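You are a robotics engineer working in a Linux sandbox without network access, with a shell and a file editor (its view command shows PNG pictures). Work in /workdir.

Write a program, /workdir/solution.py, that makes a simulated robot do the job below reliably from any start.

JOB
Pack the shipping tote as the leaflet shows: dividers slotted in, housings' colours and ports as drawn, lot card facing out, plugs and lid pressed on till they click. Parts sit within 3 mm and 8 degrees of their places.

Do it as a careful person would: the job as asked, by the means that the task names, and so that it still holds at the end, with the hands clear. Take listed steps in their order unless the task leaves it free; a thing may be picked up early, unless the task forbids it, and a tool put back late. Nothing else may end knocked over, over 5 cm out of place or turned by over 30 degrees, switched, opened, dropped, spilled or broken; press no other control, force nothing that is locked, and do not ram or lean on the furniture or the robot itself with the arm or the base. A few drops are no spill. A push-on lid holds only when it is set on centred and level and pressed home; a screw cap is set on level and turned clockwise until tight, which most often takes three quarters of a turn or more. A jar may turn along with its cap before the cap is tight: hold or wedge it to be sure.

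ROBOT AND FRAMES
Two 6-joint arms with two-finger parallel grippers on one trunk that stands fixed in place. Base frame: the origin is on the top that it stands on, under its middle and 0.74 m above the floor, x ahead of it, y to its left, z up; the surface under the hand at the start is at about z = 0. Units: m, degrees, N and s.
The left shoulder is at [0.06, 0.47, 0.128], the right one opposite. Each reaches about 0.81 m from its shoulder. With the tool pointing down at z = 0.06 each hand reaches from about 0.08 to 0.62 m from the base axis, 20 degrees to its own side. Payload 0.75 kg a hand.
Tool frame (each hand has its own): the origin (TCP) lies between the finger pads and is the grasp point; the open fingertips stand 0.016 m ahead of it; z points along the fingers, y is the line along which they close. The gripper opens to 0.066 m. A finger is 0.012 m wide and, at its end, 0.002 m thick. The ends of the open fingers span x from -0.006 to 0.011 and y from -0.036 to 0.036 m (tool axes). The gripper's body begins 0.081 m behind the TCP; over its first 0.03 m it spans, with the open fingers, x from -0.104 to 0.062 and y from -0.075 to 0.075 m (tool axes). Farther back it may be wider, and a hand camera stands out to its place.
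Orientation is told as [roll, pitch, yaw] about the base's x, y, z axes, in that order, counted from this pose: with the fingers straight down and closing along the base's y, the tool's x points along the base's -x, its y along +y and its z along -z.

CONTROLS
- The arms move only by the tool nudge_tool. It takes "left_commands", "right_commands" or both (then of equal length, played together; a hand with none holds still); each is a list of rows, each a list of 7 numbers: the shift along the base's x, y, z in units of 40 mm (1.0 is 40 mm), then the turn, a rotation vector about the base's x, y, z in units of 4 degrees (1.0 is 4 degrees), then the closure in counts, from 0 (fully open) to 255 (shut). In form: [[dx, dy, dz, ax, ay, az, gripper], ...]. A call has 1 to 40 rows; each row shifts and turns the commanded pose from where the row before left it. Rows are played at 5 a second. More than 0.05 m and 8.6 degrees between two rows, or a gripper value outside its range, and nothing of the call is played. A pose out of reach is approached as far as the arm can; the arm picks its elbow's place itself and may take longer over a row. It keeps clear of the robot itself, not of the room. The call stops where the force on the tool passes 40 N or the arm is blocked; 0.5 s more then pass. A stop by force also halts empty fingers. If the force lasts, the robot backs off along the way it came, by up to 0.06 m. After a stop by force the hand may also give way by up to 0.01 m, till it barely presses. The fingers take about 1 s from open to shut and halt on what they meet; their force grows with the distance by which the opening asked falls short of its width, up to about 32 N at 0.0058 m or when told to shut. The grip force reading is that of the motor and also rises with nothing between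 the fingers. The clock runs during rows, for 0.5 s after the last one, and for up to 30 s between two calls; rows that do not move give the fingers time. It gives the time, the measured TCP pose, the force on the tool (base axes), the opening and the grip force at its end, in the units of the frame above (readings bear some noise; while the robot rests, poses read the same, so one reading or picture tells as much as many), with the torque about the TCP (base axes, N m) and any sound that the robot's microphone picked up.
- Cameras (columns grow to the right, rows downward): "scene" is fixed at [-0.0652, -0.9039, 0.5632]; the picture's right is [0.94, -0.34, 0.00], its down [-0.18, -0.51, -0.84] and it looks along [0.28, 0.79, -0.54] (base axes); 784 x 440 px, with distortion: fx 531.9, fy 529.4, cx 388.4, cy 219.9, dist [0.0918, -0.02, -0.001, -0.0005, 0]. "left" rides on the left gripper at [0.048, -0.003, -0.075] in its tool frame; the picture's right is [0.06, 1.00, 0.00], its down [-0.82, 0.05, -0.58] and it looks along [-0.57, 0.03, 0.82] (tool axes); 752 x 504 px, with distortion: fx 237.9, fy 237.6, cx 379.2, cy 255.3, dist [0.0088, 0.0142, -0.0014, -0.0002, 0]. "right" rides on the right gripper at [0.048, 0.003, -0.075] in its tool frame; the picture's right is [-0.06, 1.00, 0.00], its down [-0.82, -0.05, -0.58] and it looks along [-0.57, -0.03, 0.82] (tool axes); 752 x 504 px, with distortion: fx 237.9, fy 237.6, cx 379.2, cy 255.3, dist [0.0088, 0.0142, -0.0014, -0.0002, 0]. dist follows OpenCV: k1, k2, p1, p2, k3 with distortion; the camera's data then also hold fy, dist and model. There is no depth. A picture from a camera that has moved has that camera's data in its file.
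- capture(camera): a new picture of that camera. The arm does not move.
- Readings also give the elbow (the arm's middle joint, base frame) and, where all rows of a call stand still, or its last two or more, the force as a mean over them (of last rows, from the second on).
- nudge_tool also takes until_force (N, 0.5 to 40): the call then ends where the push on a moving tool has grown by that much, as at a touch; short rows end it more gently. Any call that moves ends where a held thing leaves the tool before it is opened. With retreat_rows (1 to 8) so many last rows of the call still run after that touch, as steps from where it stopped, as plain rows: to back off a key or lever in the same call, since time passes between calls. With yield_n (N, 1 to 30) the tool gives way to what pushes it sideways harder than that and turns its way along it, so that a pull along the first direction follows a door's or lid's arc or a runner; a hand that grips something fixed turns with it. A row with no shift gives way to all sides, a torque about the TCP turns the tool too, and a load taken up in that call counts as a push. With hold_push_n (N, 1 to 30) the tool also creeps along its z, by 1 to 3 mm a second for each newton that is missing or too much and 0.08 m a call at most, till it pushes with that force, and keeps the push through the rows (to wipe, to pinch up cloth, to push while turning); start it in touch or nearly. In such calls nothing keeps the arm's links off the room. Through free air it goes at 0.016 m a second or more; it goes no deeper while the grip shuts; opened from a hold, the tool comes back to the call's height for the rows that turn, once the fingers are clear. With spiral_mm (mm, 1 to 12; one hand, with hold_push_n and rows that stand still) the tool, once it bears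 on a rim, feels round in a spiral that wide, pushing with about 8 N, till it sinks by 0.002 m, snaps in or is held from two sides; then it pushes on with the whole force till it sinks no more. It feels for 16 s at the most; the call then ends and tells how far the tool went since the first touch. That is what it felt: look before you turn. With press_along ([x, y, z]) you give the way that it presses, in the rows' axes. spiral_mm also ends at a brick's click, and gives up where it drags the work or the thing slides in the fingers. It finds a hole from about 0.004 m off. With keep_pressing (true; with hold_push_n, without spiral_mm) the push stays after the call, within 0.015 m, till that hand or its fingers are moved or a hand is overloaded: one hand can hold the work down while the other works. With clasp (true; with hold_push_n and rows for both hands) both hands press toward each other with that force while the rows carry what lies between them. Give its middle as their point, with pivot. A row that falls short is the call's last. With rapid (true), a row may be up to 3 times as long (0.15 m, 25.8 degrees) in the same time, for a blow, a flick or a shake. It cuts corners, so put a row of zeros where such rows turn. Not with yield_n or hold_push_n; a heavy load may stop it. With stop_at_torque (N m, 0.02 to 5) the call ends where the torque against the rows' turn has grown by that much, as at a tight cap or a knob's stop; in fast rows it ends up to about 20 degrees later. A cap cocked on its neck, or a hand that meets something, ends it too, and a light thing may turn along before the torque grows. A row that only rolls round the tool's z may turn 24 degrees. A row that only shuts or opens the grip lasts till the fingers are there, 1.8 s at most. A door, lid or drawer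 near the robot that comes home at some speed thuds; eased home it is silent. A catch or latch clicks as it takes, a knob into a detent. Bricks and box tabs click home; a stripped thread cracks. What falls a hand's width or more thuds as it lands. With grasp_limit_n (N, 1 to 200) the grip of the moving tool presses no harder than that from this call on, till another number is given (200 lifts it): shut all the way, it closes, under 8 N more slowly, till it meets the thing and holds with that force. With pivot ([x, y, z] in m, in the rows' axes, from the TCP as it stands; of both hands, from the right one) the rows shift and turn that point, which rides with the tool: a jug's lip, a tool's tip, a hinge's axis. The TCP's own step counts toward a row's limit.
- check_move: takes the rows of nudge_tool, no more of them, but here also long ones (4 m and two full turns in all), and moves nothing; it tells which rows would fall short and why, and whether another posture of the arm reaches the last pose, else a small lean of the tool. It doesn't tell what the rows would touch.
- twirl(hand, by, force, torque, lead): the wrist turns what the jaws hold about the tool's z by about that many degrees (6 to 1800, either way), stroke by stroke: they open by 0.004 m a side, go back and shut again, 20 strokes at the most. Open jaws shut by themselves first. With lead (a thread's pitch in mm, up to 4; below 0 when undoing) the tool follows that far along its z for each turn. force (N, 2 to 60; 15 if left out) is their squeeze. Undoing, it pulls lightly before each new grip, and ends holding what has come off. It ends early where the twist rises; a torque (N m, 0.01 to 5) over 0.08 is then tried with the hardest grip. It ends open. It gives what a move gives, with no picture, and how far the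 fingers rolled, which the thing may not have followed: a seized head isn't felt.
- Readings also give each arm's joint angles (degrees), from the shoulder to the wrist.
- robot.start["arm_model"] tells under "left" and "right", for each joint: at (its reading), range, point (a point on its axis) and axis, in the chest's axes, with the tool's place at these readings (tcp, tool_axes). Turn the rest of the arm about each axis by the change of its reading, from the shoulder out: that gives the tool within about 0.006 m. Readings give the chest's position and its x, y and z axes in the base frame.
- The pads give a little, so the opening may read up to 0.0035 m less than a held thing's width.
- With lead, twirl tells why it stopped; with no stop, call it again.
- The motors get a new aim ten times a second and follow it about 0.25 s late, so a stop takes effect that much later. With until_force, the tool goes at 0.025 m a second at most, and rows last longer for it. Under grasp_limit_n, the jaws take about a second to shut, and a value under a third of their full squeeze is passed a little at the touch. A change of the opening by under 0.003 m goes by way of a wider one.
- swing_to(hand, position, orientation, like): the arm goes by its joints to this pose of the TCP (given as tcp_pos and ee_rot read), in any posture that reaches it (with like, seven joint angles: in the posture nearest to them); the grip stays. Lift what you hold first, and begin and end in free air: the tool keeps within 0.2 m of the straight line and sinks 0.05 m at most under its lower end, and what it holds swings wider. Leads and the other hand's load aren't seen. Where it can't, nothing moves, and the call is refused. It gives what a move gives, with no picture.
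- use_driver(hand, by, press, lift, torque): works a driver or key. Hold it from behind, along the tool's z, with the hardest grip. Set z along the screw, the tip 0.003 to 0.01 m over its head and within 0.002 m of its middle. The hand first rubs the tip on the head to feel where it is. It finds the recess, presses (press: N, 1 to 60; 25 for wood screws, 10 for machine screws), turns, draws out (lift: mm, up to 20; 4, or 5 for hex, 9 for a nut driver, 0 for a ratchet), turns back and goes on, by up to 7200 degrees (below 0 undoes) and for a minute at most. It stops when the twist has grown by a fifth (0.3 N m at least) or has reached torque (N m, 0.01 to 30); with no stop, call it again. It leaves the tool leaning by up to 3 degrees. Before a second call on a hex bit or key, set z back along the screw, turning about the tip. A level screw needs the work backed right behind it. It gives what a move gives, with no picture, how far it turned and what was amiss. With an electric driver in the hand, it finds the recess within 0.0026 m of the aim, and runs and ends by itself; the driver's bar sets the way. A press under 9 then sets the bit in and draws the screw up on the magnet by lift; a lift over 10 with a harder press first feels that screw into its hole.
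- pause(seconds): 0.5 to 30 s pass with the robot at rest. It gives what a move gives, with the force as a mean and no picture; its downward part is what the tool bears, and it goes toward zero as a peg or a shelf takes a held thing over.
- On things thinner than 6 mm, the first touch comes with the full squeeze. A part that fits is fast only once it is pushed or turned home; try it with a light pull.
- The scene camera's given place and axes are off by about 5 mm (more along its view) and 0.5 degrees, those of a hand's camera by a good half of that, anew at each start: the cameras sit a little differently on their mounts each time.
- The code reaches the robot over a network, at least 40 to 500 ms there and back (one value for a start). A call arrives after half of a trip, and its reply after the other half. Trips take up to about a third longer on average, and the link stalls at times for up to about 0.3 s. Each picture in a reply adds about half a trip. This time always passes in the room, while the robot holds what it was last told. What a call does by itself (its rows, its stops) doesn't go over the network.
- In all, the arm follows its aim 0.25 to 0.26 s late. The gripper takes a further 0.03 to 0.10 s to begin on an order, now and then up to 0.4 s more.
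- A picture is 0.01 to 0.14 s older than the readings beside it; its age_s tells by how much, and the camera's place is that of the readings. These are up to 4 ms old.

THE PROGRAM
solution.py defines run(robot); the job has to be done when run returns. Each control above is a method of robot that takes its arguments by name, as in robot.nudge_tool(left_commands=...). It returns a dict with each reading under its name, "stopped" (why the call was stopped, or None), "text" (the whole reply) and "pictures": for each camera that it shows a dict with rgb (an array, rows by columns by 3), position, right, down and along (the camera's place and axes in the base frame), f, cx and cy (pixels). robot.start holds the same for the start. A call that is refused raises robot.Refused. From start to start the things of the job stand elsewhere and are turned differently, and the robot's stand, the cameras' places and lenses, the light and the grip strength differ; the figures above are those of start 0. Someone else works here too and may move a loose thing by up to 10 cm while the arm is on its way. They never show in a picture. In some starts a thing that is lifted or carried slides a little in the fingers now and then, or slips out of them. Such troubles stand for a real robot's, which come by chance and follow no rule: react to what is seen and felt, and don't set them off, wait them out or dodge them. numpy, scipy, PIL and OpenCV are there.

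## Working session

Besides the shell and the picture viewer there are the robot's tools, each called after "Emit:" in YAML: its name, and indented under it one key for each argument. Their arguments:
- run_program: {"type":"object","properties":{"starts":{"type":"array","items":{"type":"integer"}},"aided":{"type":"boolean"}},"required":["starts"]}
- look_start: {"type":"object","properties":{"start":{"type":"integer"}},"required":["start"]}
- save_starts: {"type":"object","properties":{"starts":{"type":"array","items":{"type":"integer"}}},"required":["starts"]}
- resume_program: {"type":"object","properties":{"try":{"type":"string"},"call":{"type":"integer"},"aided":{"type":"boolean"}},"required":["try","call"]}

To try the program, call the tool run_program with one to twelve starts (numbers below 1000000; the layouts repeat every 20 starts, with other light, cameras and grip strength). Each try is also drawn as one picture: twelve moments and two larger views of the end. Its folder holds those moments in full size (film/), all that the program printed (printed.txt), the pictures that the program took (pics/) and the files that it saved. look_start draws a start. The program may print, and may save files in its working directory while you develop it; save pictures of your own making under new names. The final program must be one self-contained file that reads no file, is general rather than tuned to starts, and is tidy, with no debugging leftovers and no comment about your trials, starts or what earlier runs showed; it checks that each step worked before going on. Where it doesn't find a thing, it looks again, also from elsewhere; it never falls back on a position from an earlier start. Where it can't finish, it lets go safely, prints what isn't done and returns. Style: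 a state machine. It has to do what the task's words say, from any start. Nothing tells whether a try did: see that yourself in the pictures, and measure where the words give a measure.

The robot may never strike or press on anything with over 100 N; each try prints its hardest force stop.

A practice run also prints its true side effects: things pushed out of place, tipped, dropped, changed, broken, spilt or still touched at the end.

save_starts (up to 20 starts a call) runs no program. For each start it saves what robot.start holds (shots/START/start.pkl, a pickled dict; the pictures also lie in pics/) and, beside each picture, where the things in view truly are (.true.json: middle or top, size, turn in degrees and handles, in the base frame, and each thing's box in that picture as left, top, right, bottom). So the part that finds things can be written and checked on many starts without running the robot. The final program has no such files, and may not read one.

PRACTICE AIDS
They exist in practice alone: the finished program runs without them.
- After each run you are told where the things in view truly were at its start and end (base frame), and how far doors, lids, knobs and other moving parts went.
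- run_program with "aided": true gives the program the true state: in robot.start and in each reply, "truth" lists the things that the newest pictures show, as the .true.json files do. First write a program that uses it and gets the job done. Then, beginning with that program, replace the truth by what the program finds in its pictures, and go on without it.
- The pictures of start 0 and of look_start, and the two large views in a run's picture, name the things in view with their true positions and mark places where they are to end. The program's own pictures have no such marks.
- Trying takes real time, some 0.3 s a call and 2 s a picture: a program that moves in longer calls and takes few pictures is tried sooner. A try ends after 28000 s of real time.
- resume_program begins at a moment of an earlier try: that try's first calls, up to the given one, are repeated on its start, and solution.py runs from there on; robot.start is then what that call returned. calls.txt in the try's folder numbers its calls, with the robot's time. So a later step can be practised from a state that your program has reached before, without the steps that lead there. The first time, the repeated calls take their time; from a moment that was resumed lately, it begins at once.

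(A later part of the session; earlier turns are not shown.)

```bash
cd /workdir && cat dev/x4.py; for i in 5 6 7; do echo "--- x$i"; cat dev/x$i.py; done; echo; cat dev/rp.py; grep -n "UPPER_ARM\b.*=\|^HAND =\|FOREARM.*=" src/10*; sed -n 150,214p src/20_shapes.py; cat ev lg | head -40
```

```text
def rel(s,arm):
    "held part relative to its place, tote axes"
    p=G['p']
    if not arm.held or not p.leg.final: return ''
    t=nearest_alike(p.place.shape,p.target,p.leg.target);d=difference(arm.tool@arm.held.pose,t);R=p.scene.tote[:3,:3].T
    return np.r_[R@d[:3],R@d[3:]]*U
def _play(s,r,aims,**k):
    if _sy._getframe(2).f_code.co_name=='push': k='push'
    x=rel(None,s)
    if len(x) and length(x[:2])<15: log('    at',x,'F',s.force,'w%.1f'%(s.opening*1e3),k or '')
hook(Arm,'_play',_play)
def _fl(tag):
    def f(s,r,*a,**k):
        fit,g=G['fit'];log('  ',tag,*[x.name for x in a if isinstance(x,Arm)][-1:],'%.2f %d'%(fit.share,fit.count),as_step(inverse(g)@fit.pose)*U,'' if r else 'FAIL')
    return f
hook(Handler,'measure',_fl('measure'));hook(Handler,'measure_held',_fl('held'));hook(Handler,'measure_packed',_fl('packed'));hook(Packer,'verify',lambda s,r,pl,*a:log('CHECK',r,len(pl)));hook(Packer,'sits',lambda s,r,pl,v:r or log('   notsits',pl.shape.name,pl.pose[:2,3]*1e3));hook(Handler,'seat',lambda s,r,*a,**k:log('  SEAT',r,k))
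hook(Surveyor,'examine',lambda s,r,sh,spot,*a:log('EXAMINE',spot*1e3,r and desc(s.scene.loose[-1])))
hook(Scene,'remember',lambda s,r,t:G['p'].prepared and log('   remember',desc(t),'unsure'*bool(t.unsure)))
hook(Arm,'grip',lambda s,r,o:o==0 and log('   grip %.1f'%(s.opening*1e3)))
def _ch(p,r):
    l=p.leg
    if r is State.DRAG: log('NOTE drag',(l.target-l.source)[:2,3]*1e3)
    if r is State.CHOOSE: log('NOTE noplan')
    if r is State.PICK: log('CHOOSE t=%d'%G['r'].t,desc(p.part),p.place.pose[:2,3]*1e3,l.arm.name,'cost %.1f'%l.cost,'lean %d'%(np.arccos(-(l.target@l.grasp)[2,2]*.999999)/DEG+.5),'' if l.final else 'RELAY','PASS' if l.taker else '')
hook(Packer,'carry',lambda p,r:log('NOTE carry',r.name,p.leg.arm.name[0],'%.1f'%p.leg.cost))
hook(Packer,'choose',_ch)
hook(Packer,'prepare',lambda p,r:log(*map(desc,p.scene.loose+p.scene.wood+[p.scene.leaflet])))
_bm=best_match
def best_match(v,t,*a):
    r=_bm(v,t,*a);G['fit']=(r,t.pose);return r
import builtins as _b
def print(*a,**k):
    if k: _b.print(*a,**k)
    else:
        log('PRINT',*a)
        if not a[0].split()[0].endswith(':') and type(G['r']).__name__!='Replay': _b.print(a[0][:70])
def main(robot):
    p=G['p']=Packer(robot);p.run()
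hook(Handler,'observe',lambda s,r,*a:r or log('NOTE unobserved'))
hook(Handler,'read_card',lambda s,r,*a:log('NOTE read'))
_whm=wood_has_moved
def wood_has_moved(b,a):
    r=_whm(b,a);log('NOTE wood' if r else '   wood',*['%d:%.2f'%(len(p),b.share(a.locate(p[::9],WOOD_HEIGHT),TABLE)) for p in a.blobs(WOOD,5000,opened=5,closed=15)]);return r
import io as _io
_OBJ=list(PARTS)+[TOTE,LEAFLET,WALL]+list(chain(*STEPS))
class _Pk(_pk.Pickler):
    def persistent_id(s,o):
        if o is G['r']: return -1
        if isinstance(o,(Shape,Place)): return next((i for i,x in enumerate(_OBJ) if x is o),None)
        if isinstance(o,type) and globals().get(o.__name__) is o and o.__module__==__name__: return o.__name__
class _Un(_pk.Unpickler):
    def persistent_load(s,i): return globals()[i] if isinstance(i,str) else G['r'] if i<0 else _OBJ[i]
def _snap(p):
    if type(G['r']).__name__=='Replay': return
    b=_io.BytesIO();_Pk(b).dump(p)
    with open('snap.pkl','ab') as f: _pk.dump((G['r'].n,b.getvalue()),f)
hook(Packer,'choose',None,_snap)
def main(robot):
    if G.get('snap'):
        p=G['p']=_Un(_io.BytesIO(G['snap'])).load();Packer.prepare=lambda s:State.CHOOSE
    else: p=G['p']=Packer(robot)
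    p.run()
--- x5
def main(robot):
    p=G['p']=Packer(robot);L,R=p.scene.arms;rng=np.random.default_rng(1);out={}
    p.surveyor.place_cameras()
    for name,pose in (('far',standing(.27,0.0,0,.1)@DOWNWARD),):
        R.follow([R.posture(raised(pose,.03))]);R.move(pose)
        base=R.aim.copy();up=R.posture(raised(pose,.012))-R.posture(pose);up=up+np.sign(up)*R.PLAY*2*(abs(up)>1e-3)
        W=np.array([0,0,0,1,1,0])*DEG
        for mode,seq in (('direct',[0*W]*2),('peck',[up*.5,up,up,up*.66,up*.33,0*W,0*W]),('wiggle',[W,W,W*.5,0*W,0*W]),('wigglefast',[W*1.5,0*W,0*W]),
                         ('degauss',[W,-W*.7,W*.5,-W*.3,W*.15,0*W,0*W]),('roll',[np.array([0,0,0,0,0,3])*DEG,0*W,0*W]),('peckW',[up*.5+W*.5,up+W,up+W,(up+W)*.66,(up+W)*.33,0*W,0*W])):
            D=[]
            for i in range(14):
                off=W*rng.normal(size=6)*.25
                R._play([base+off+s for s in seq]);D.append((off,R.q-base,difference(forward(R.shoulder,R.q),forward(R.shoulder,base+off))))
            out[name,mode]=D
    _pk.dump(out,open('out.pkl','wb'))
--- x6
def main(robot):
    p=G['p']=Packer(robot);p.prepare()
    for arm,xy in ((p.scene.arms[1],(0.3,-0.45)),(p.scene.arms[0],(0.37,0.25))):
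        for lean in (0,35,-35,50,-50):
            pose=standing(*xy,bearing(arm,xy)+np.pi/2)@turn_y(lean*DEG)@DOWNWARD@shift(*-FINGERTIP)
            if not p.planner.travel(arm,raised(pose,0.06)): log('no',lean);continue
            arm.asked_opening=0.03
            arm.move(raised(pose,0.012+abs(lean)*0.00008),0.05);o=[]
            for k in range(14):
                arm.dip(0.0015);o.append('%.1f/%.0f'%(apply(arm.tool,FINGERTIP)[2]*1e3,arm.force[2]))
                if arm.force[2]>8: break
            log('NOTE',arm.name,lean,*o[-5:],'low %.1f'%(apply(arm.tool,finger_points(arm.opening))[:,2].min()*1e3))
            arm.move(raised(pose,0.07))
--- x7
def main(robot):
    sc=Scene(robot);rng=np.random.default_rng(0);out=[]
    arm=sc.arms[1]
    while len(out)<700:
        r,a,z=rng.uniform(.11,.27),rng.uniform(-.5,1.2),rng.choice([.015,.07,rng.uniform(.015,.25)])
        P=standing(arm.shoulder[0]+r*np.cos(a),arm.shoulder[1]+r*np.sin(a),rng.uniform(-np.pi,np.pi),z)@turn_y(rng.choice([0,rng.uniform(-.7,.7)]))@DOWNWARD
        q=backward(arm.shoulder,P)
        if not arm.allows(q) or length((apply(P,HAND_POINTS)-arm.shoulder)[:,:2]).min()>.125 or length((apply(P,HAND_POINTS)-arm.shoulder)[:,:2]).min()<.06: continue
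        mid=backward(arm.shoulder,shift(.12*np.cos(a),.12*np.sin(a),0)@P)
        way=[forward(arm.shoulder,x) for x in list(np.linspace(arm.q,mid,5))+[q]]
        rows=[np.r_[difference(b,c)/np.r_[[.04]*3,[4*DEG]*3],0].tolist() for c,b in zip(way,way[1:])]
        try: t=robot.r.check_move(right_commands=rows)['text']
        except robot.Refused as e: t='REF '+str(e)
        out.append((q,t))
    _pk.dump(out,open('chk.pkl','wb'))

"""Offline replay of a recorded run."""
import sys,pickle,glob,re,io,cv2,numpy as np
sys.path[:0]=['/workdir/dev','/workdir']
def recs(run):
    f=open(f'/workdir/runs/{run}/rec.pkl','rb');L=[]
    while True:
        try: L.append(pickle.load(f))
        except EOFError: return L
def picfiles(run):
    return sorted(glob.glob(f'/workdir/runs/{run}/pics/*.png'),key=lambda f:int(f.split('/')[-1].split('_')[0]))
class End(BaseException): pass
class Replay:
    class Refused(Exception): pass
    def __init__(s,run,out=None,until=10**9):
        s.L=recs(run);s.n=0;s.out=out or sys.stdout;s.until=until;s.t=0
        F=picfiles(run);s.F=[f for f in F if '/000_' not in f];s.k=0
        s.start=s.L[0][2]
        for c,p in s.start['pictures'].items(): p['rgb']=cv2.imread(f'/workdir/runs/{run}/pics/000_{c}.png')[:,:,::-1]
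    def __getattr__(s,m):
        def f(**k):
            if s.n+1>=len(s.L) or s.n>=s.until: raise End()
            s.n+=1;mm,kk,r=s.L[s.n]
            if mm!=m or (m=='capture' and kk!=k): print('DIVERGED at',s.n,m,mm);raise End()
            r=dict(r);r['pictures']={c:dict(p) for c,p in r['pictures'].items()};s.t=r.get('time_s',s.t)
            if m=='capture':
                for c,p in r['pictures'].items():
                    assert s.F[s.k].endswith(c+'.png'),(s.F[s.k],c);p['rgb']=cv2.imread(s.F[s.k])[:,:,::-1];s.k+=1
            return r
        return f
def load(path='/workdir/solution.py'):
    import types
    m=types.ModuleType('sol');sys.modules['sol']=m;exec(compile(open(path).read(),path,'exec'),m.__dict__)
    m.VIEWS={}
    i=m.View.__init__
    def init(s,p,*a,**k): i(s,p,*a,**k);s.rgb=p['rgb'];s.n=m.G['r'].n;m.VIEWS[s.n]=s if m.KEEP(s.n) else None
    m.View.__init__=init;m.KEEP=lambda n:True
    return m
def snaps(run):
    import os
    L=[];p=f'/workdir/runs/{run}/snap.pkl'
    if not os.path.exists(p): return L
    f=open(p,'rb')
    while True:
        try: L.append(pickle.load(f))
        except EOFError: return L
def replay(m,run,until=10**9,out=None,since=None):
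    m.VIEWS.clear();r=Replay(run,out or io.StringIO(),until)
    S=[s for s in snaps(run) if s[0]<(since or 0)]
    if S: r.n,m.G['snap']=S[-1];r.k=sum(l[0]=='capture' for l in r.L[:r.n+1])
    try: m.run(r)
    except End: pass
    return m.G.get('p')
def gam(a,g=0.7): return (255*(a/255.)**g).astype(np.uint8)
def show(m,v,things=(),s=1,g=.7,dim=True):
    im=gam(np.ascontiguousarray(v.rgb[:,:,::-1]),g)
    if dim: im[v.free==0]=im[v.free==0]//3*2
    im=cv2.resize(im,None,fx=s,fy=s,interpolation=cv2.INTER_CUBIC)
    for t in things:
        pose=t.pose;seen,outward=v._visible(t.shape.edges,pose,[(None,b) for b in t.shape.solids]+list(getattr(t,'screens',[])))
        if len(seen)<2: continue
        at=seen['at'];P=lambda x:v.project(m.apply(pose,x));px=P(at);n=m.unit(P(at+1e-5*seen['run'])-px)[:,::-1]*(1,-1)
        n*=np.sign(((P(at+1e-5*outward)-px)*n).sum(1))[:,None]
        gaps,found=v._match(seen,px,n,np.full(len(px),2.5))
        for p,gp,f in zip(px,gaps,found):
            cv2.circle(im,tuple((((p+.5)*s-.5)*16).astype(int).tolist()),14 if s<2 else 24,(0,0,255) if not f else (0,255,0) if abs(gp)<1.1 else (0,255,255) if gp>0 else (255,128,0),-1,cv2.LINE_AA,4)
    return im
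def zoom(m,v,things,out=420,margin=15,g=.7,on=None):
    px=np.clip(v.project(things[0].corners if on is None else on),0,v.size);c=(px.min(0)+px.max(0))/2;r=(px.max(0)-px.min(0)).max()/2+margin;s=min(out/(2*r),6)
    im=show(m,v,things,s,g);return cv2.getRectSubPix(im,(out,out),tuple(((c+.5)*s).tolist()))
from mont import mont
def fits(run,ns,out=330,path=None,m=None,tote=False,margin=15):
    "zoomed pictures of the part fits made at these calls"
    m=m or load(path or f'/workdir/runs/{run}/solution.py');m.KEEP=lambda n:False;ims=[];lab=[];f=m.View.fit
    def g(v,edges,guess,cov,screens=(),*a,**k):
        r=f(v,edges,guess,cov,screens,*a,**k)
        sh=[s for s in m.PARTS+((m.TOTE,) if tote else ()) if s.edges is edges]
        if v.n in ns and sh:
            t=m.Thing(sh[0],r.pose);t.screens=screens;ims.append(zoom(m,v,[t],out,margin));lab.append('%d %.2f'%(v.n,r.share))
        return r
    m.View.fit=g
    try: replay(m,run,max(ns))
    except m.Trouble: pass
    m.View.fit=f
    return ims,lab
def pic(run,n):
    L=recs(run);F=[f for f in picfiles(run) if '/000_' not in f];assert L[n][0]=='capture'
    return gam(cv2.imread(F[sum(l[0]=='capture' for l in L[:n])]))
def truth(L,n,*names,ymax=0.2):
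    return ' | '.join('%s %s y%d t%d z%s'%(t['name'].split()[0],np.rint(np.array(t['centre'])*1e3).astype(int),t['yaw'],t['tilt'],np.rint(np.array(t['foot_top_z'])*1e3).astype(int)) for t in L[n][2].get('truth',[]) if any(x in t["name"] for x in names) and t["centre"][1]<ymax)
def loadrun(run,new=False):
    "the run's own program, or the present source with the run's dev part"
    s=open(f'/workdir/runs/{run}/solution.py').read().replace("'unsure'*t.unsure","'unsure'*bool(t.unsure)")
    if new: s=open('/workdir/dev/core.py').read()+s[s.index('import pickle as _pk'):]
    open('/tmp/sol_%s.py'%run,'w').write(s);return load('/tmp/sol_%s.py'%run)
def state(run,n,new=False,keep=None):
    "replays up to call n and what the program then computes"
    m=loadrun(run,new);m.KEEP=lambda k:k in (keep or (n,));return m,replay(m,run,n,since=min(keep or (n,)))
def overlay(run,n,s=1):
    m,p=state(run,n);v=m.VIEWS[n];sc=p.scene
    return show(m,v,[m.Thing(m.TOTE,sc.tote)]+[a.held.within(a.tool) for a in sc.arms if a.held],s)
def patch(m,*names):
    "take these functions (or Class.method) from the present source"
    import core as C,inspect,textwrap
    for nm in names:
        cls,_,nm=nm.rpartition('.');d={}
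        exec(textwrap.dedent(inspect.getsource(getattr(getattr(C,cls) if cls else C,nm))),m.__dict__,d);setattr(getattr(m,cls) if cls else m,nm,d[nm])
114:UPPER_ARM, FOREARM, HAND, ELBOW_OFFSET = 0.30585, 0.3, 0.1997, 11.227 * DEG
    body: Block
    edges: np.ndarray
    solids: list
    grips: tuple = ()
    twins: int = 1
    rests: tuple = (np.eye(4),)
    mark: Mark = None
    axle: tuple = None
    nips: tuple = ()

    def alike(self, pose):
        return [pose @ turn_z(2 * np.pi * k / self.twins) for k in range(self.twins)]

    def resting(self, place, turn):
        """Its pose when it lies, so turned, with its middle over a place."""
        corners = apply(turn, np.vstack([solid.corners for solid in self.solids]))
        return place @ shift(*-apply(turn, self.body.middle)[:2], -corners[:, 2].min()) @ turn


@dataclass(eq=False)
class Thing:
    """A shape at a pose; it is unsure while it is not known which way its mark faces."""
    shape: Shape
    pose: np.ndarray
    unsure: bool = False

    @property
    def middle(self):
        return apply(self.pose, self.shape.body.middle)

    @property
    def corners(self):
        return apply(self.pose, np.vstack([solid.corners for solid in self.shape.solids]))

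    @property
    def solids(self):
        return [(self.pose, solid) for solid in self.shape.solids]

    @property
    def upright(self):
        return self.pose[2, 2] > 0.9

    @property
    def on_edge(self):
        return bool(self.shape.colour & WHITE) and self.upright

    @property
    def flat(self):
        return np.ptp(self.corners[:, 2]) < 6 * MM

    @property
    def levelled(self):
        """Its pose, but for the slight lean of a plate that stands on edge or lies flat."""
        across = self.pose[:3, 1]
        if self.on_edge:
            top = apply(self.pose, (self.shape.body.high[2] - 6 * MM) * UP)
            return turned_about(self.pose, top, np.cross(across, across * (1, 1, 0)))
        return turned_about(self.pose, self.middle, np.cross(across, across * UP) * self.flat)

    def distance(self, point):
        return self.shape.body.distance(apply(inverse(self.pose), point))

    def within(self, pose):
        """The same thing, told in the frame in which its own frame has this pose."""
        return Thing(self.shape, pose @ self.pose)
#!/bin/bash
# ev run... : compact story
for r in "$@"; do echo "== $r"; python3 - $r <<'P'
import sys,re
o=[]
for l in open('/workdir/runs/%s/log.txt'%sys.argv[1]):
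    w=l.split()
    if 'CHOOSE' in l: o.append('\n%s %s %s%s c%s l%s%s%s:'%(w[0],w[2],w[3][:4],'L' if ' left ' in l else 'R',w[w.index('cost')+1],w[w.index('lean')+1],' PASS' if 'PASS' in l else ' RELAY'*('RELAY' in l),' FALLEN'*('FALLEN' in l)))
    elif 'SEAT' in l: o.append('S' if 'SEAT True' in l else 's%s'%w[0])
    elif 'CHECK' in l: o.append('ok' if 'CHECK True' in l else 'BAD%s'%w[0])
    elif 'PRINT' in l: o.append('[%s %s]'%(w[0],' '.join(w[2:])[:48]))
    elif 'EXAMINE' in l: o.append('EX%s%s'%(w[0],'-' if 'False' in l else '+'))
    elif 'NOTE' in l: o.append('<%s>'%' '.join(w[:1]+w[2:]))
    elif 'FAIL' in l and w[1] in('held','measure','packed'): o.append(w[1][0]+'!'+w[0])
    elif 'Traceback' in l or 'Error' in l: o.append(l)
s=' '.join(o)
s=re.sub(r'\n(\d+) t=\d+ (....[LR]) c\S+ l\d+: S ok',r' \2',s)
s=re.sub(r' t=\d+','',s).replace(' slipped out of the fing',' SLIP').replace(' housing','').replace('\n','| ')
print(re.sub(r'\[(\d+) \w+: the [a-z ]*(SLIP|slipped)[a-z ]*\]',r'SLIP\1',s.replace('  ',' ')).replace(' arm was stopped: stopped in row',' STOP').replace(' FALLEN',' F'))
P
done
#!/bin/bash
# lg run from to
awk -v a=$2 -v b=$3 '$1+0>=a && $1+0<=b' /workdir/runs/$1/log.txt | sed "s/'press_along': \[0, 0, -1\]//; s/  */ /g; s/hold_push_n/push/" | cut -c1-${4:-150}
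```

```bash
cd /workdir && python3 build.py - && cat > dev/n1.py <<'E'
import sys,json;sys.path.insert(0,'/workdir/dev')
from core import *
np.set_printoptions(precision=3,suppress=True)
def lv(run,n):
    f=f'/workdir/runs/{run}/pics/{n}.png'
    p=json.load(open(f[:-3]+'json'));p['rgb']=cv2.imread(f)[:,:,::-1];v=View(p,camera_pose(p),WhiteBalance());v.rgb=p['rgb'];return v
if __name__=='__main__':
    R='043_start89'
    v=lv(R,'507_right')
    for name,px,z in (('front corner',(185,137),0),('base rear corner',(367,80),0),('plug',(260,149),.021),('wall',(384,60),0),('wall',(405,210),0)):
        print(507,name,v.locate(np.array(px)/.66,z)[0])
    v=lv(R,'525_right')
    for name,px,z in (('front corner',(1308,79),0),('base rear corner',(1214,157),0),('plug',(1251,137),.009),('wall',(1100,92),0),('strut foot',(1248,178),0)):
        print(525,name,v.locate((np.array(px)-(992,0))/.66,z)[0])
    v=lv(R,'560_right')
    for name,px,z in (('front corner',(818,411),0),('base rear corner',(719,484),0),('plug',(694,466),.007),('wall',(600,408),0),('strut foot',(752,506),0)):
        print(560,name,v.locate((np.array(px)-(496,332))/.66,z)[0])
    for n in ('010_left','024_left','027_left'):
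        v=lv(R,n);g=standing(0.5,-0.04)@LEAFLET_LEAN
        l=leaflet_in(v,g,spread(10,2));print(n,l and (l.pose[:3,3],heading(l.pose)/DEG))
E
python3 dev/n1.py; python3 - <<'E'
from PIL import Image
a=Image.open('/workdir/runs/043_start89/pics/525_right.png').crop((280,90,560,400)).resize((840,930),Image.LANCZOS)
b=Image.open('/workdir/runs/043_start89/pics/576_right.png').crop((240,90,520,400)).resize((840,930),Image.LANCZOS)
m=Image.new('RGB',(1680,930));m.paste(a,(0,0));m.paste(b,(840,0));m.point(lambda v:int(255*(v/255)**.7)).resize((1260,698)).save('/workdir/v/stand.png')
E
```

```text
507 front corner [ 0.542 -0.232  0.   ]
507 base rear corner [ 0.734 -0.236  0.   ]
507 plug [ 0.619 -0.268  0.021]
507 wall [ 0.751 -0.224  0.   ]
507 wall [ 0.746 -0.375  0.   ]
525 front corner [ 0.536 -0.232  0.   ]
525 base rear corner [ 0.732 -0.236 -0.   ]
525 plug [ 0.645 -0.224  0.009]
525 wall [ 0.732 -0.414  0.   ]
525 strut foot [ 0.736 -0.137  0.   ]
560 front corner [ 0.556 -0.182  0.   ]
560 base rear corner [ 0.744 -0.198 -0.   ]
560 plug [ 0.732 -0.255  0.007]
560 wall [ 0.737 -0.376  0.   ]
560 strut foot [ 0.75  -0.104  0.   ]
010_left (array([ 0.547, -0.026,  0.018]), np.float64(2.6489373325792047))
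024_left None
027_left (array([ 0.547, -0.026,  0.019]), np.float64(2.584649708329388))
```

View /workdir/v/stand.png

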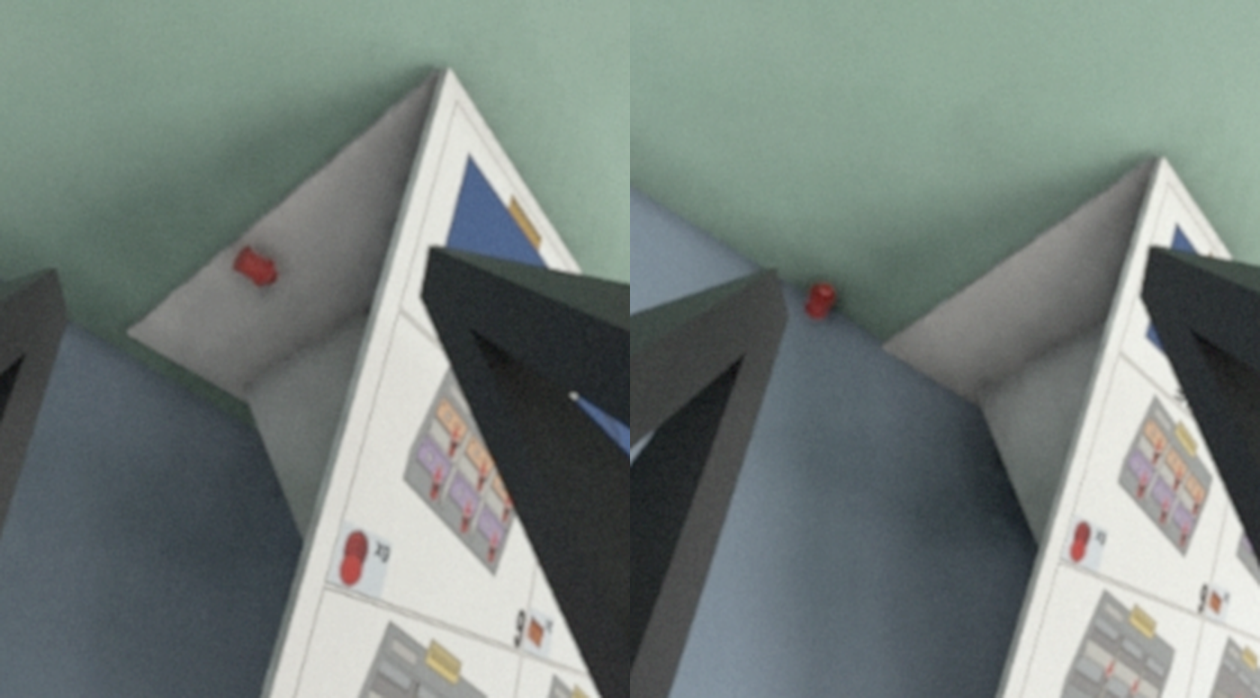

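```bash
cd /workdir && nproc && cat > dev/n2.py <<'E'
import sys,pickle,time;sys.path.insert(0,'/workdir/dev')
from core import *
from multiprocessing import Pool
np.set_printoptions(precision=3,suppress=True)
class R: start=pickle.load(open('/workdir/shots/73/start.pkl','rb'))
def setup():
    p=Packer(R);sc=p.scene
    sc.calibration.tote=standing(.276,.052,-95*DEG)@shift(y=.0089)
    sc.leaflet=Thing(LEAFLET,standing(.543,-.024,-1*DEG,.003)@LEAFLET_LEAN)
    for pl in chain(*STEPS[:4]): sc.filled[pl]=Thing(pl.shape,pl.pose)
    return p
DENSE=np.vstack([s.skeleton(.002) for s in HAND_SOLIDS+finger_solids(.01)])
def one(a):
    x,y,h=a;p=setup();sc=p.scene;t=time.process_time()
    part=Thing(PLUG,PLUG.resting(standing(x,y,h*DEG),PLUG.rests[1]));sc.loose=[part]
    tg=PLUG_PLACES[0].target(sc.tote)
    how,leg='plan',p.planner.plan(part,p.planner.picks(part,5),tg)
    if not leg: how,leg='fish',p.planner.fish_out(part)
    if not leg: how,leg='drag',p.planner.drag(part)
    if not leg: return 'none'
    tool=leg.source@leg.grasp
    d=min(sc.leaflet.distance(apply(raised(tool,u),DENSE)).min() for u in(0,.03,HOVER))
    return '%s%s(%d,%.0fs)'%(how,'-THROUGH'*bool(d<.0005),d*1e3,time.process_time()-t)
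if __name__=='__main__':
    H=range(0,360,45)
    with Pool(4) as P:
        for x,y in ((.645,-.224),(.6,-.224),(.62,-.25),(.68,-.26),(.732,-.255),(.73,-.4),(.53,-.1)):
            print(x,y,*P.map(one,[(x,y,h+3) for h in H]),flush=True)
E
time python3 dev/n2.py; sed -n 1,150p src/20_shapes.py | grep -n -A14 "def skeleton\|^class Grip"
```

```text
2
0.645 -0.224 none none none fish-THROUGH(0,1s) fish(5,1s) fish-THROUGH(0,1s) none fish-THROUGH(0,1s)
0.6 -0.224 plan-THROUGH(0,1s) plan-THROUGH(0,1s) plan-THROUGH(0,1s) fish-THROUGH(0,1s) fish-THROUGH(0,1s) plan-THROUGH(0,1s) plan-THROUGH(0,0s) fish-THROUGH(0,1s)
0.62 -0.25 plan-THROUGH(0,1s) plan-THROUGH(0,1s) plan(13,1s) fish-THROUGH(0,1s) plan-THROUGH(0,0s) plan-THROUGH(0,1s) plan(20,1s) fish-THROUGH(0,1s)
0.68 -0.26 none fish(6,1s) none fish(8,1s) none plan(11,1s) none fish(11,1s)
0.732 -0.255 none none none none none none none none
0.73 -0.4 plan(94,1s) fish(143,1s) fish(89,1s) plan(9,0s) plan(94,0s) fish(137,1s) fish(96,1s) fish(17,1s)
0.53 -0.1 plan(0,1s) plan-THROUGH(0,1s) plan(2,1s) plan(4,1s) plan(7,1s) plan(2,1s) plan(2,1s) plan-THROUGH(0,1s)
73:    def skeleton(self, spacing=0.015):
74-        """Points along its edges."""
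75-        return np.vstack([np.linspace(start, end, int(length(end - start) / spacing) + 2)
76-                          for start, end, _, _ in self.borders()])
77-
78-    def distance(self, points):
79-        beyond = abs(points - self.middle) - self.half
80-        return length(np.maximum(beyond, 0)) + np.minimum(beyond.max(-1), 0)
81-
82-    def crossing(self, points, way, margin):
83-        """After what shares of a way the rays from points enter and leave it."""
84-        way = np.where(abs(way) < 1e-9, 1e-9, way)
85-        a, b = (self.low - margin - points) / way, (self.high + margin - points) / way
86-        return np.minimum(a, b).max(-1), np.maximum(a, b).min(-1)
87-
--
123:class Grip:
124-    """Fingers close along this frame's y and reach so deep past its origin."""
125-    frame: np.ndarray
126-    width: float
127-    depth: float
128-    cost: float = 0.0
129-
130-
131-@dataclass
132-class Mark:
133-    """A face that is known by a dark spot, or one of a colour, beside a light one."""
134-    normal: np.ndarray
135-    dark: np.ndarray
136-    light: np.ndarray
137-    colour: int = None
real	0m21.219s
user	0m39.871s
sys	0m0.150s
```

```bash
cd /workdir && cp solution.py solution_040.py && python3 - <<'E'
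from ed import *
sub('20','''WALL = obstacle("wall behind the leaflet", Block((210, 500), (-1000, 1000), (0, 1000)))''',
'''
# The stand's face is taken to be so thick that it cannot pass between the points of a hand.
STAND = [obstacle("stand's face", Block((0, 25), (-210, 210), (-20, 300))),
         obstacle("stand's strut", Block((25, 170), (-115, 115), (0, 200)))]
WALL = obstacle("wall behind the leaflet", Block((200, 500), (-1000, 1000), (0, 1000)))''',
'''            Grip(shift(z=10.5 * MM) @ turn_x(90 * DEG), 21 * MM, -MM)]
''','''            Grip(shift(z=10.5 * MM) @ turn_x(90 * DEG), 21 * MM, -MM),
            Grip(shift(z=14 * MM) @ turn_x(20 * DEG), 18 * MM, 4 * MM, 20)]
''')
sub('70','''            things += [self.leaflet, Thing(WALL, shift(self.leaflet.pose[0, 3]))]
''','''            things += [Thing(piece, self.leaflet.pose) for piece in STAND]
            things += [Thing(WALL, shift(self.leaflet.pose[0, 3]))]
''')
sub('80','''        if body_room < 6 * MM or finger_room < -0.4 * MM or foot_room < 0:
''','''        if (body_room < 6 * MM or finger_room < -0.4 * MM or foot_room < 0
                or room_for_fingers(raised(pose, HOVER), width, near) < 3 * MM):
''')
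E
python3 build.py - && time python3 dev/n2.py
```

```text
0.645 -0.224 none none none none none none none none
0.6 -0.224 none none none none none none none none
0.62 -0.25 fish(15,1s) plan-THROUGH(0,1s) plan(13,1s) fish-THROUGH(0,2s) fish(15,2s) plan-THROUGH(0,1s) plan(20,1s) fish(1,2s)
0.68 -0.26 none fish(6,1s) none fish(8,1s) none plan(11,1s) fish(18,1s) fish(11,1s)
0.732 -0.255 none none none none none none none none
0.73 -0.4 fish(77,0s) none fish(89,1s) fish(17,1s) plan(94,0s) fish(140,1s) fish(96,1s) fish(9,1s)
0.53 -0.1 plan(0,1s) plan-THROUGH(0,1s) plan(2,1s) plan(4,1s) plan(7,1s) plan(2,1s) plan(2,1s) plan-THROUGH(0,1s)
real	0m27.720s
user	0m52.905s
sys	0m0.160s
```

```bash
cd /workdir && cat > dev/n3.py <<'E'
from n2 import *
for x,y,h in ((.62,-.25,48),(.62,-.25,138),(.62,-.25,228),(.53,-.1,48),(.53,-.1,318)):
    p=setup();sc=p.scene
    part=Thing(PLUG,PLUG.resting(standing(x,y,h*DEG),PLUG.rests[1]));sc.loose=[part]
    tg=PLUG_PLACES[0].target(sc.tote)
    leg=p.planner.plan(part,p.planner.picks(part,5),tg) or p.planner.fish_out(part)
    tool=leg.source@leg.grasp;face=Thing(STAND[0],sc.leaflet.pose)
    print(x,y,h,'z',tool[:3,2],'cost %.1f'%leg.cost)
    for u in (0,.03,HOVER):
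        d=face.distance(apply(raised(tool,u),DENSE));i=d.argmin();print('  ',u,'%.1f'%(d[i]*1e3),DENSE[i]*1e3,apply(inverse(face.pose)@raised(tool,u),DENSE[i])*1e3)
E
cd dev && python3 n3.py
```

```text
0.62 -0.25 48 z [ 0.527  0.586 -0.616] cost 13.4
   0 -4.5 [-36.95  31.   -24.  ] [  20.494 -204.777   78.719]
   0.03 -5.2 [-36.95  31.   -24.  ] [   5.494 -204.777  104.7  ]
   0.055 -2.5 [-17.   24.6  -6. ] [  11.659 -207.541  106.178]
0.62 -0.25 138 z [ 0.501  0.501 -0.706] cost 13.4
   0 -5.9 [-36.95  31.   -24.  ] [  18.824 -204.105   80.226]
   0.03 -4.6 [-36.95   29.062 -24.   ] [   5.038 -205.375  107.025]
   0.055 0.3 [-17.   24.6  -6. ] [   8.867 -210.261  107.429]
0.62 -0.25 228 z [ 0.534  0.594 -0.602] cost 10.3
   0 0.0 [-36.95  31.   -24.  ] [  16.592 -210.008   76.383]
   0.03 0.0 [-36.95  31.   -24.  ] [   1.592 -210.008  102.364]
   0.055 2.4 [-17.   24.6  -6. ] [   8.004 -212.418  104.028]
0.53 -0.1 48 z [ 0.304  0.337 -0.891] cost 4.9
   0 -2.0 [11.  11.4 16. ] [  1.975 -74.818   5.875]
   0.03 13.0 [11.  11.4 16. ] [-13.025 -74.818  31.856]
   0.055 25.5 [11.  11.4 16. ] [-25.525 -74.818  53.507]
0.53 -0.1 318 z [ 0.364  0.342 -0.866] cost 2.7
   0 -0.5 [ 11.  -11.4  16. ] [  0.528 -74.899   7.848]
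   0.03 14.5 [ 11.  -11.4  16. ] [-14.472 -74.899  33.829]
   0.055 27.0 [ 11.  -11.4  16. ] [-26.972 -74.899  55.479]
```

```bash
cd /workdir && cat > dev/n4.py <<'E'
import sys,pickle,time,json,glob,types;sys.path.insert(0,'/workdir/dev')
import numpy as np,cv2
from multiprocessing import Pool
def mod(n,path):
    m=types.ModuleType(n);sys.modules[n]=m;exec(compile(open(path).read(),path,'exec'),m.__dict__);return m
A,B=mod('old','/workdir/solution_040.py'),mod('new','/workdir/dev/core.py')
def things(l):
    T=[]
    for s in range(l,100,20):
        for f in glob.glob(f'/workdir/shots/{s}/pics/*.true.json'):
            d=json.load(open(f))
            for t in (d if isinstance(d,list) else d['things']):
                c=np.array(t.get('centre',t.get('middle',[9,9,9])))
                if not any(n==t['name'] and np.linalg.norm(c-o)<.01 for n,o,_ in T): T.append((t['name'],c,t.get('yaw',0)))
    return T
def one(l):
    run=glob.glob('/workdir/runs/04[03]_start%d'%(80+l if l<10 else 60+l))[0];T=things(l);out=[]
    f=sorted(glob.glob(run+'/pics/*_left.png'))
    for g in f[2:5]:
        p=json.load(open(g[:-3]+'json'));p['rgb']=cv2.imread(g)[:,:,::-1]
        lf=B.leaflet_in(B.View(p,B.camera_pose(p),B.WhiteBalance()),B.standing(.5,-.04)@B.LEAFLET_LEAN,B.spread(3,1.5))
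        if lf: break
    res=[]
    for m in (A,B):
        class R: start=pickle.load(open('/workdir/shots/73/start.pkl','rb'))
        p=m.Packer(R);sc=p.scene;D=m.DEG;sc.leaflet=m.Thing(m.LEAFLET,lf.pose)
        S={'valve housing':(m.PURPLE_HOUSING,.011,m.PURPLE_ROW+m.ORANGE_ROW),'port plug':(m.PLUG,.0105,m.PLUG_PLACES),'tote lid':(m.LID,.0135,[m.LID_PLACE]),
           'long divider':(m.LONG_DIVIDER,.016,m.STEPS[0]),'short divider':(m.SHORT_DIVIDER,.016,m.STEPS[1]),'lot card':(m.CARD,.02,[m.CARD_PLACE])}
        for n,c,y in T:
            if n=='shipping tote': sc.calibration.tote=m.standing(*c[:2],y*D)@m.shift(y=.0089)
            if n in S: sc.loose.append(m.Thing(S[n][0],m.standing(*c[:2],y*D,max(c[2]-S[n][1],0))));sc.loose[-1].pl=S[n][2]
        r=[]
        for t in sc.loose:
            k=p.planner.picks(t);legs=[p.planner.onto(t,k,q.target(sc.tote)) for q in t.pl]
            r.append((t.shape.name,t.middle,k[0].cost if k else 99,min([g.cost for g in legs if g] or [99])))
        res.append(r)
    return '%d n=%d leaflet %s %.0f '%(l,len(r),np.round(lf.pose[:3,3],3),B.heading(lf.pose)/B.DEG)+' '.join('| %s %s pick %.1f>%.1f leg %.1f>%.1f'%(a[0][:6],np.round(a[1][:2],2),a[2],b[2],a[3],b[3]) for a,b in zip(*res) if abs(a[2]-b[2])+abs(a[3]-b[3])>.3 or b[2]>90)
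if __name__=='__main__':
    with Pool(2) as P:
        for r in P.imap(one,range(20)): print(r,flush=True)
E
time python3 dev/n4.py
python3 - <<'E'
import json,glob,os
F=sorted(glob.glob('/workdir/runs/043_start87/pics/*.png'))
for f in F:
    n=int(os.path.basename(f)[:3])
    if 380<=n<=620:
        d=json.load(open(f[:-3]+'json')); print(os.path.basename(f)[:5],*[round(x,2) for x in d['position']],end=' | ')
E
```

```text
0 n=15 leaflet [ 0.471 -0.     0.003] -1 
1 n=15 leaflet [ 0.475 -0.002  0.013] -3 
2 n=15 leaflet [0.535 0.003 0.016] -0 
3 n=15 leaflet [ 0.711 -0.126  0.006] -2 
4 n=15 leaflet [ 0.48  -0.088  0.003] 0 
5 n=15 leaflet [ 0.42  -0.098  0.004] 5 
6 n=15 leaflet [ 0.471 -0.05  -0.006] 2 
7 n=15 leaflet [ 0.495  0.019 -0.006] 6 
383_r 0.24 0.03 0.17 | 385_r 0.25 0.02 0.1 | 396_r 0.25 0.03 0.15 | 398_r 0.46 -0.15 0.17 | 400_r 0.46 -0.15 0.13 | 411_r 0.11 -0.17 0.17 | 419_l 0.1 -0.05 0.14 | 421_l 0.11 -0.05 0.11 | 433_l 0.19 0.24 0.17 | 435_l 0.19 0.24 0.1 | 451_l 0.19 0.24 0.15 | 454_r 0.3 -0.51 0.15 | 456_r 0.3 -0.51 0.13 | 462_r 0.18 -0.05 0.19 | 464_r 0.18 -0.05 0.14 | 474_r 0.18 -0.05 0.18 | 476_r 0.33 -0.31 0.17 | 478_r 0.34 -0.31 0.13 | 488_r 0.24 -0.03 0.19 | 490_r 0.24 -0.03 0.14 | 503_r 0.25 -0.03 0.18 | 505_r 0.42 -0.32 0.17 | 507_r 0.42 -0.32 0.13 | 513_r 0.22 0.05 0.19 | 515_r 0.22 0.06 0.14 | 527_r 0.22 0.05 0.18 | 529_r 0.16 -0.18 0.16 | 531_r 0.16 -0.18 0.11 | 538_r 0.22 0.02 0.17 | 540_r 0.22 0.02 0.12 | 554_r 0.22 0.02 0.16 | 556_r 0.4 -0.41 0.15 | 558_r 0.4 -0.41 0.11 | 567_r 0.14 0.08 0.17 | 569_r 0.14 0.08 0.12 | 580_r 0.14 0.08 0.17 | 582_r 0.19 -0.31 0.14 | 587_l 0.17 0.09 0.36 | 590_r 0.26 -0.43 0.13 | 594_l 0.17 0.09 0.35 | 598_r 0.2 -0.39 0.18 | 602_l 0.17 0.09 0.35 | 605_r 0.19 -0.39 0.18 | 607_r 0.19 -0.39 0.14 | 615_r 0.23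 0.16 0.19 | 617_r 0.23 0.15 0.14 | multiprocessing.pool.RemoteTraceback: 
"""
Traceback (most recent call last):
  File "/workdir/dev/n4.py", line 26, in one
    p=m.Packer(R);sc=p.scene;D=m.DEG;sc.leaflet=m.Thing(m.LEAFLET,lf.pose)
                                                                  ^^^^^^^
AttributeError: 'NoneType' object has no attribute 'pose'
"""

The above exception was the direct cause of the following exception:

Traceback (most recent call last):
  File "/workdir/dev/n4.py", line 40, in <module>
    for r in P.imap(one,range(20)): print(r,flush=True)
             ~~~~~~^^^^^^^^^^^^^^^
AttributeError: 'NoneType' object has no attribute 'pose'

real	0m29.409s
user	0m57.380s
sys	0m0.271s
```

```bash
cd /workdir && python3 - <<'E'
import glob,re,collections,pickle
L=collections.defaultdict(list)
for f in sorted(glob.glob('runs/*/log.txt')):
    m=re.search(r'leaf\((-?\d+),(-?\d+),(-?\d+) y(-?\d+)',open(f).read())
    s=re.search(r'start(\d+)',f)
    if m and s: L[int(s.group(1))%20].append(tuple(map(int,m.groups())))
for l in sorted(L): print(l,*L[l][-5:])
pickle.dump(dict(L),open('dev/leafs.pkl','wb'))
from ed import *
cut('/workdir/dev/n4.py',"    f=sorted(glob.glob(run","    res=[]","""    e=np.median(pickle.load(open('/workdir/dev/leafs.pkl','rb'))[l],0)
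    lf=B.Thing(B.LEAFLET,B.standing(e[0]/1e3,e[1]/1e3,e[3]*B.DEG,e[2]/1e3)@B.LEAFLET_LEAN@B.shift(z=-.15))
""")
E
time python3 dev/n4.py
```

```text
0 (549, -1, 135, -2) (548, -2, 134, -2) (546, -1, 132, -2) (545, -3, 134, -2) (547, -3, 134, -2)
1 (543, 11, 135, 0) (542, 11, 134, 0) (543, 11, 135, 0) (543, 12, 135, 0) (542, 12, 136, 0)
2 (608, 1, 135, 0) (608, 1, 135, 0) (607, 1, 135, 0) (608, 2, 135, 0) (608, 2, 134, 0)
3 (595, -132, 135, 2) (595, -132, 135, 2) (596, -130, 134, 2) (595, -131, 135, 2) (594, -132, 136, 2)
4 (551, -86, 135, 1) (552, -86, 134, 1) (559, -80, 138, 2) (552, -85, 135, 1) (551, -86, 136, 1)
5 (489, -99, 135, 4) (491, -96, 129, 3) (487, -99, 135, 4) (489, -98, 135, 5) (488, -99, 135, 5)
6 (548, -71, 134, 0) (549, -70, 135, 0) (546, -72, 134, 0) (545, -73, 134, 0) (548, -70, 133, 0)
7 (577, 20, 134, 4) (577, 19, 135, 4) (577, 21, 135, 5) (577, 20, 134, 4) (577, 20, 134, 4)
8 (615, -22, 133, 0) (614, -23, 135, 0) (613, -24, 135, 0) (615, -22, 135, 0) (616, -21, 135, 0)
9 (608, -25, 135, 2) (608, -28, 136, 2) (608, -27, 135, 2) (609, -25, 135, 2)
10 (583, 2, 136, -2) (582, 2, 136, -2) (584, 3, 136, -1) (583, 2, 136, -2) (583, 1, 136, -2)
11 (609, 17, 135, 0) (610, 19, 136, 0) (610, 19, 135, 0) (609, 16, 135, 0) (609, 18, 136, 0)
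12 (606, -12, 134, -1) (607, -11, 134, -1) (607, -10, 134, -1) (607, -11, 134, -1) (606, -11, 135, -1)
13 (586, -29, 135, 6) (587, -29, 136, 6) (586, -28, 136, 6) (585, -28, 135, 6)
14 (550, -89, 135, -1) (550, -89, 135, -1) (549, -90, 134, -1)
15 (589, -50, 136, 0) (589, -49, 136, 0) (590, -48, 136, 0) (589, -50, 136, 0) (589, -49, 136, 0)
16 (593, 29, 136, 0) (594, 30, 136, 0) (595, 31, 136, 0) (594, 31, 136, 0) (593, 29, 136, 0)
17 (609, -23, 134, 0) (610, -20, 133, 0) (610, -21, 134, 0)
18 (585, -57, 136, -3) (587, -55, 135, -3) (587, -56, 136, -3)
19 (603, -6, 136, 1) (603, -6, 134, 1)
0 n=15 leaflet [0.472 0.001 0.004] -2 
1 n=15 leaflet [0.468 0.012 0.005] 0 
2 n=15 leaflet [0.533 0.001 0.005] 0 
3 n=15 leaflet [ 0.52  -0.135  0.005] 2 
4 n=15 leaflet [ 0.477 -0.087  0.005] 1 
5 n=15 leaflet [ 0.414 -0.104  0.005] 4 
6 n=15 leaflet [ 0.473 -0.071  0.004] 0 
7 n=15 leaflet [0.502 0.015 0.004] 4 
8 n=15 leaflet [ 0.54  -0.022  0.005] 0 
9 n=15 leaflet [ 0.533 -0.029  0.005] 2 
10 n=15 leaflet [0.508 0.005 0.006] -2 
11 n=16 leaflet [0.534 0.018 0.005] 0 
12 n=15 leaflet [ 0.532 -0.01   0.004] -1 | purple [ 0.61 -0.33] pick 0.9>0.9 leg 1.7>2.1
13 n=17 leaflet [ 0.511 -0.036  0.006] 6 
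14 n=16 leaflet [ 0.475 -0.088  0.005] -1 
15 n=15 leaflet [ 0.514 -0.049  0.006] 0 
16 n=16 leaflet [0.519 0.03  0.006] 0 
17 n=15 leaflet [ 0.535 -0.021  0.004] 0 
18 n=15 leaflet [ 0.512 -0.052  0.006] -3 
19 n=15 leaflet [ 0.528 -0.007  0.005] 1 
real	1m4.880s
user	2m7.384s
sys	0m0.133s
```

```bash
cd /workdir && python3 - <<'E'
from ed import *
sub('20','Block((200, 500), (-1000','Block((210, 500), (-1000')
E
cat > dev/x8.py <<'E'
def until_choose(p,state):
    while state not in (State.CHOOSE,State.DONE):
        try: state=getattr(p,state.name.lower())()
        except Trouble as t: print('x:',t);state=State.RECOVER
def main(robot):
    p=G['p']=Packer(robot)
    if robot.start['time_s']>100:
        for pl in chain(*STEPS[:5]): p.scene.filled[pl]=Thing(pl.shape,pl.pose)
        R=p.scene.arms[1];R.grip(WIDEST)
        p.prepare();p.verify(PLUG_PLACES);Packer.prepare=lambda s:State.CHOOSE
        p.scene.lose(Thing(PLUG,shift(.617,-.27,.05)));p.surveyor.examine(PLUG,np.array([.617,-.27,.06]),.13)
        Packer.PATIENCE=8
        return p.run()
    p.prepare();PLUG.nips[-1].cost=-50;p.place=PLUG_PLACES[0]
    for part in list(p.surveyor.known(PLUG))[:4]:
        p.part=part;picks=p.planner.picks(part,5)
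        leg=next(filter(None,(cheapest(p.planner.onto(part,picks,pose) for pose in p.planner.lays(PLUG,place,1)) for place in islice(p.planner.free_places(part),6))),None)
        if not leg: log('NOTE nolay');continue
        p.leg=replace(leg,final=False);until_choose(p,State.PICK)
        p.surveyor.examine_anew(PLUG,p.part.middle);p.part=p.scene.loose[-1]
        p.leg=p.planner.fish_out(p.part)
        if not p.leg: log('NOTE nofish');continue
        log('NOTE skew',desc(p.part),p.leg.grip is PLUG.nips[-1])
        until_choose(p,State.PICK);log('NOTE laid',desc(p.part))
        p.surveyor.examine_anew(PLUG,p.part.middle)
E
python3 build.py dev/wrap.py dev/x4.py dev/x8.py
```

```text
(no output)
```

Emit:
run_program:
  starts: [89]
  aided: true

```text
start 89: the program ran to its end; ended at 506 s after 257 calls; force stops 0; side effects: none; picture: runs/044_start89/film.png
truly, at the start (base frame, m): shipping tote middle [0.277, 0.057, 0.025], turned -95.0 degrees; long divider middle [0.3, 0.314, 0.021], turned -52.0 degrees; short divider middle [0.273, 0.293, 0.021], turned -52.0 degrees; short divider middle [0.247, 0.272, 0.021], turned -52.0 degrees; lot card middle [0.22, 0.251, 0.025], turned -52.0 degrees; valve housing middle [0.201, -0.465, 0.011], turned -86.0 degrees; valve housing middle [0.517, -0.428, 0.011], turned 124.0 degrees; valve housing middle [0.547, -0.309, 0.011], turned -61.0 degrees; valve housing middle [0.332, -0.121, 0.011], turned -172.0 degrees; valve housing middle [0.428, -0.229, 0.011], turned -97.0 degrees; valve housing middle [0.23, -0.322, 0.011], turned -101.0 degrees; port plug middle [0.3, -0.476, 0.011], turned -120.0 degrees; port plug middle [0.467, -0.142, 0.011], turned 48.0 degrees; port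 plug middle [0.252, -0.247, 0.011], turned -74.0 degrees; port plug middle [0.617, -0.27, 0.011], turned -146.0 degrees; port plug middle [0.484, -0.094, 0.011], turned -105.0 degrees
truly, at the end (base frame, m): shipping tote middle [0.277, 0.057, 0.025], turned -95.0 degrees; long divider middle [0.3, 0.314, 0.021], turned -52.0 degrees; short divider middle [0.273, 0.293, 0.021], turned -52.0 degrees; short divider middle [0.247, 0.272, 0.021], turned -52.0 degrees; lot card middle [0.22, 0.251, 0.025], turned -52.0 degrees; valve housing middle [0.201, -0.465, 0.011], turned -86.0 degrees; valve housing middle [0.517, -0.428, 0.011], turned 124.0 degrees; valve housing middle [0.547, -0.309, 0.011], turned -61.0 degrees; valve housing middle [0.332, -0.121, 0.011], turned -172.0 degrees; valve housing middle [0.428, -0.229, 0.011], turned -97.0 degrees; valve housing middle [0.23, -0.322, 0.011], turned -101.0 degrees; port plug middle [0.3, -0.476, 0.011], turned -120.0 degrees; port plug middle [0.105, -0.173, 0.007], turned 131.0 degrees; port plug middle [0.617, -0.27, 0.011], turned -146.0 degrees; port plug middle [0.121, -0.007, 0.007], turned -45.0 degrees; port plug middle [0.185, 0.124, 0.007], turned -124.0 degrees
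```

Emit:
resume_program:
  try: "043_start89"
  call: 472
  aided: true

```text
start 89: the program ran to its end; ended at 681 s after 0 calls; force stops 0; side effects: none; picture: runs/045_start89/film.png
truly, at the start (base frame, m): shipping tote middle [0.277, 0.057, 0.025], turned -95.0 degrees; long divider middle [0.3, 0.314, 0.021], turned -52.0 degrees; short divider middle [0.273, 0.293, 0.021], turned -52.0 degrees; short divider middle [0.247, 0.272, 0.021], turned -52.0 degrees; lot card middle [0.22, 0.251, 0.025], turned -52.0 degrees; valve housing middle [0.201, -0.465, 0.011], turned -86.0 degrees; valve housing middle [0.517, -0.428, 0.011], turned 124.0 degrees; valve housing middle [0.547, -0.309, 0.011], turned -61.0 degrees; valve housing middle [0.332, -0.121, 0.011], turned -172.0 degrees; valve housing middle [0.428, -0.229, 0.011], turned -97.0 degrees; valve housing middle [0.23, -0.322, 0.011], turned -101.0 degrees; port plug middle [0.3, -0.476, 0.011], turned -120.0 degrees; port plug middle [0.467, -0.142, 0.011], turned 48.0 degrees; port plug middle [0.252, -0.247, 0.011], turned -74.0 degrees; port plug middle [0.617, -0.27, 0.011], turned -146.0 degrees; port plug middle [0.484, -0.094, 0.011], turned -105.0 degrees
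truly, at the end (base frame, m): shipping tote middle [0.276, 0.052, 0.025], turned -95.0 degrees; long divider middle [0.285, 0.051, 0.025], turned -95.0 degrees; short divider middle [0.281, 0.014, 0.025], turned -5.0 degrees; short divider middle [0.289, 0.09, 0.025], turned -5.0 degrees; lot card middle [0.219, 0.251, 0.025], turned -52.0 degrees; valve housing middle [0.324, 0.125, 0.015], turned -95.0 degrees; valve housing middle [0.31, -0.028, 0.015], turned -95.0 degrees; valve housing middle [0.317, 0.048, 0.015], turned -95.0 degrees; valve housing middle [0.259, 0.13, 0.015], turned -95.0 degrees; valve housing middle [0.252, 0.054, 0.015], turned -95.0 degrees; valve housing middle [0.246, -0.022, 0.015], turned -95.0 degrees; port plug middle [0.247, -0.009, 0.031], turned -32.0 degrees; port plug middle [0.253, 0.067, 0.03], turned 63.0 degrees; port plug middle [0.318, 0.061, 0.03], turned -66.0 degrees; port plug middle [0.644, -0.222, 0.01], turned -166.0 degrees; port plug middle [0.26, 0.142, 0.031], turned -67.0 degrees
CRASH
```

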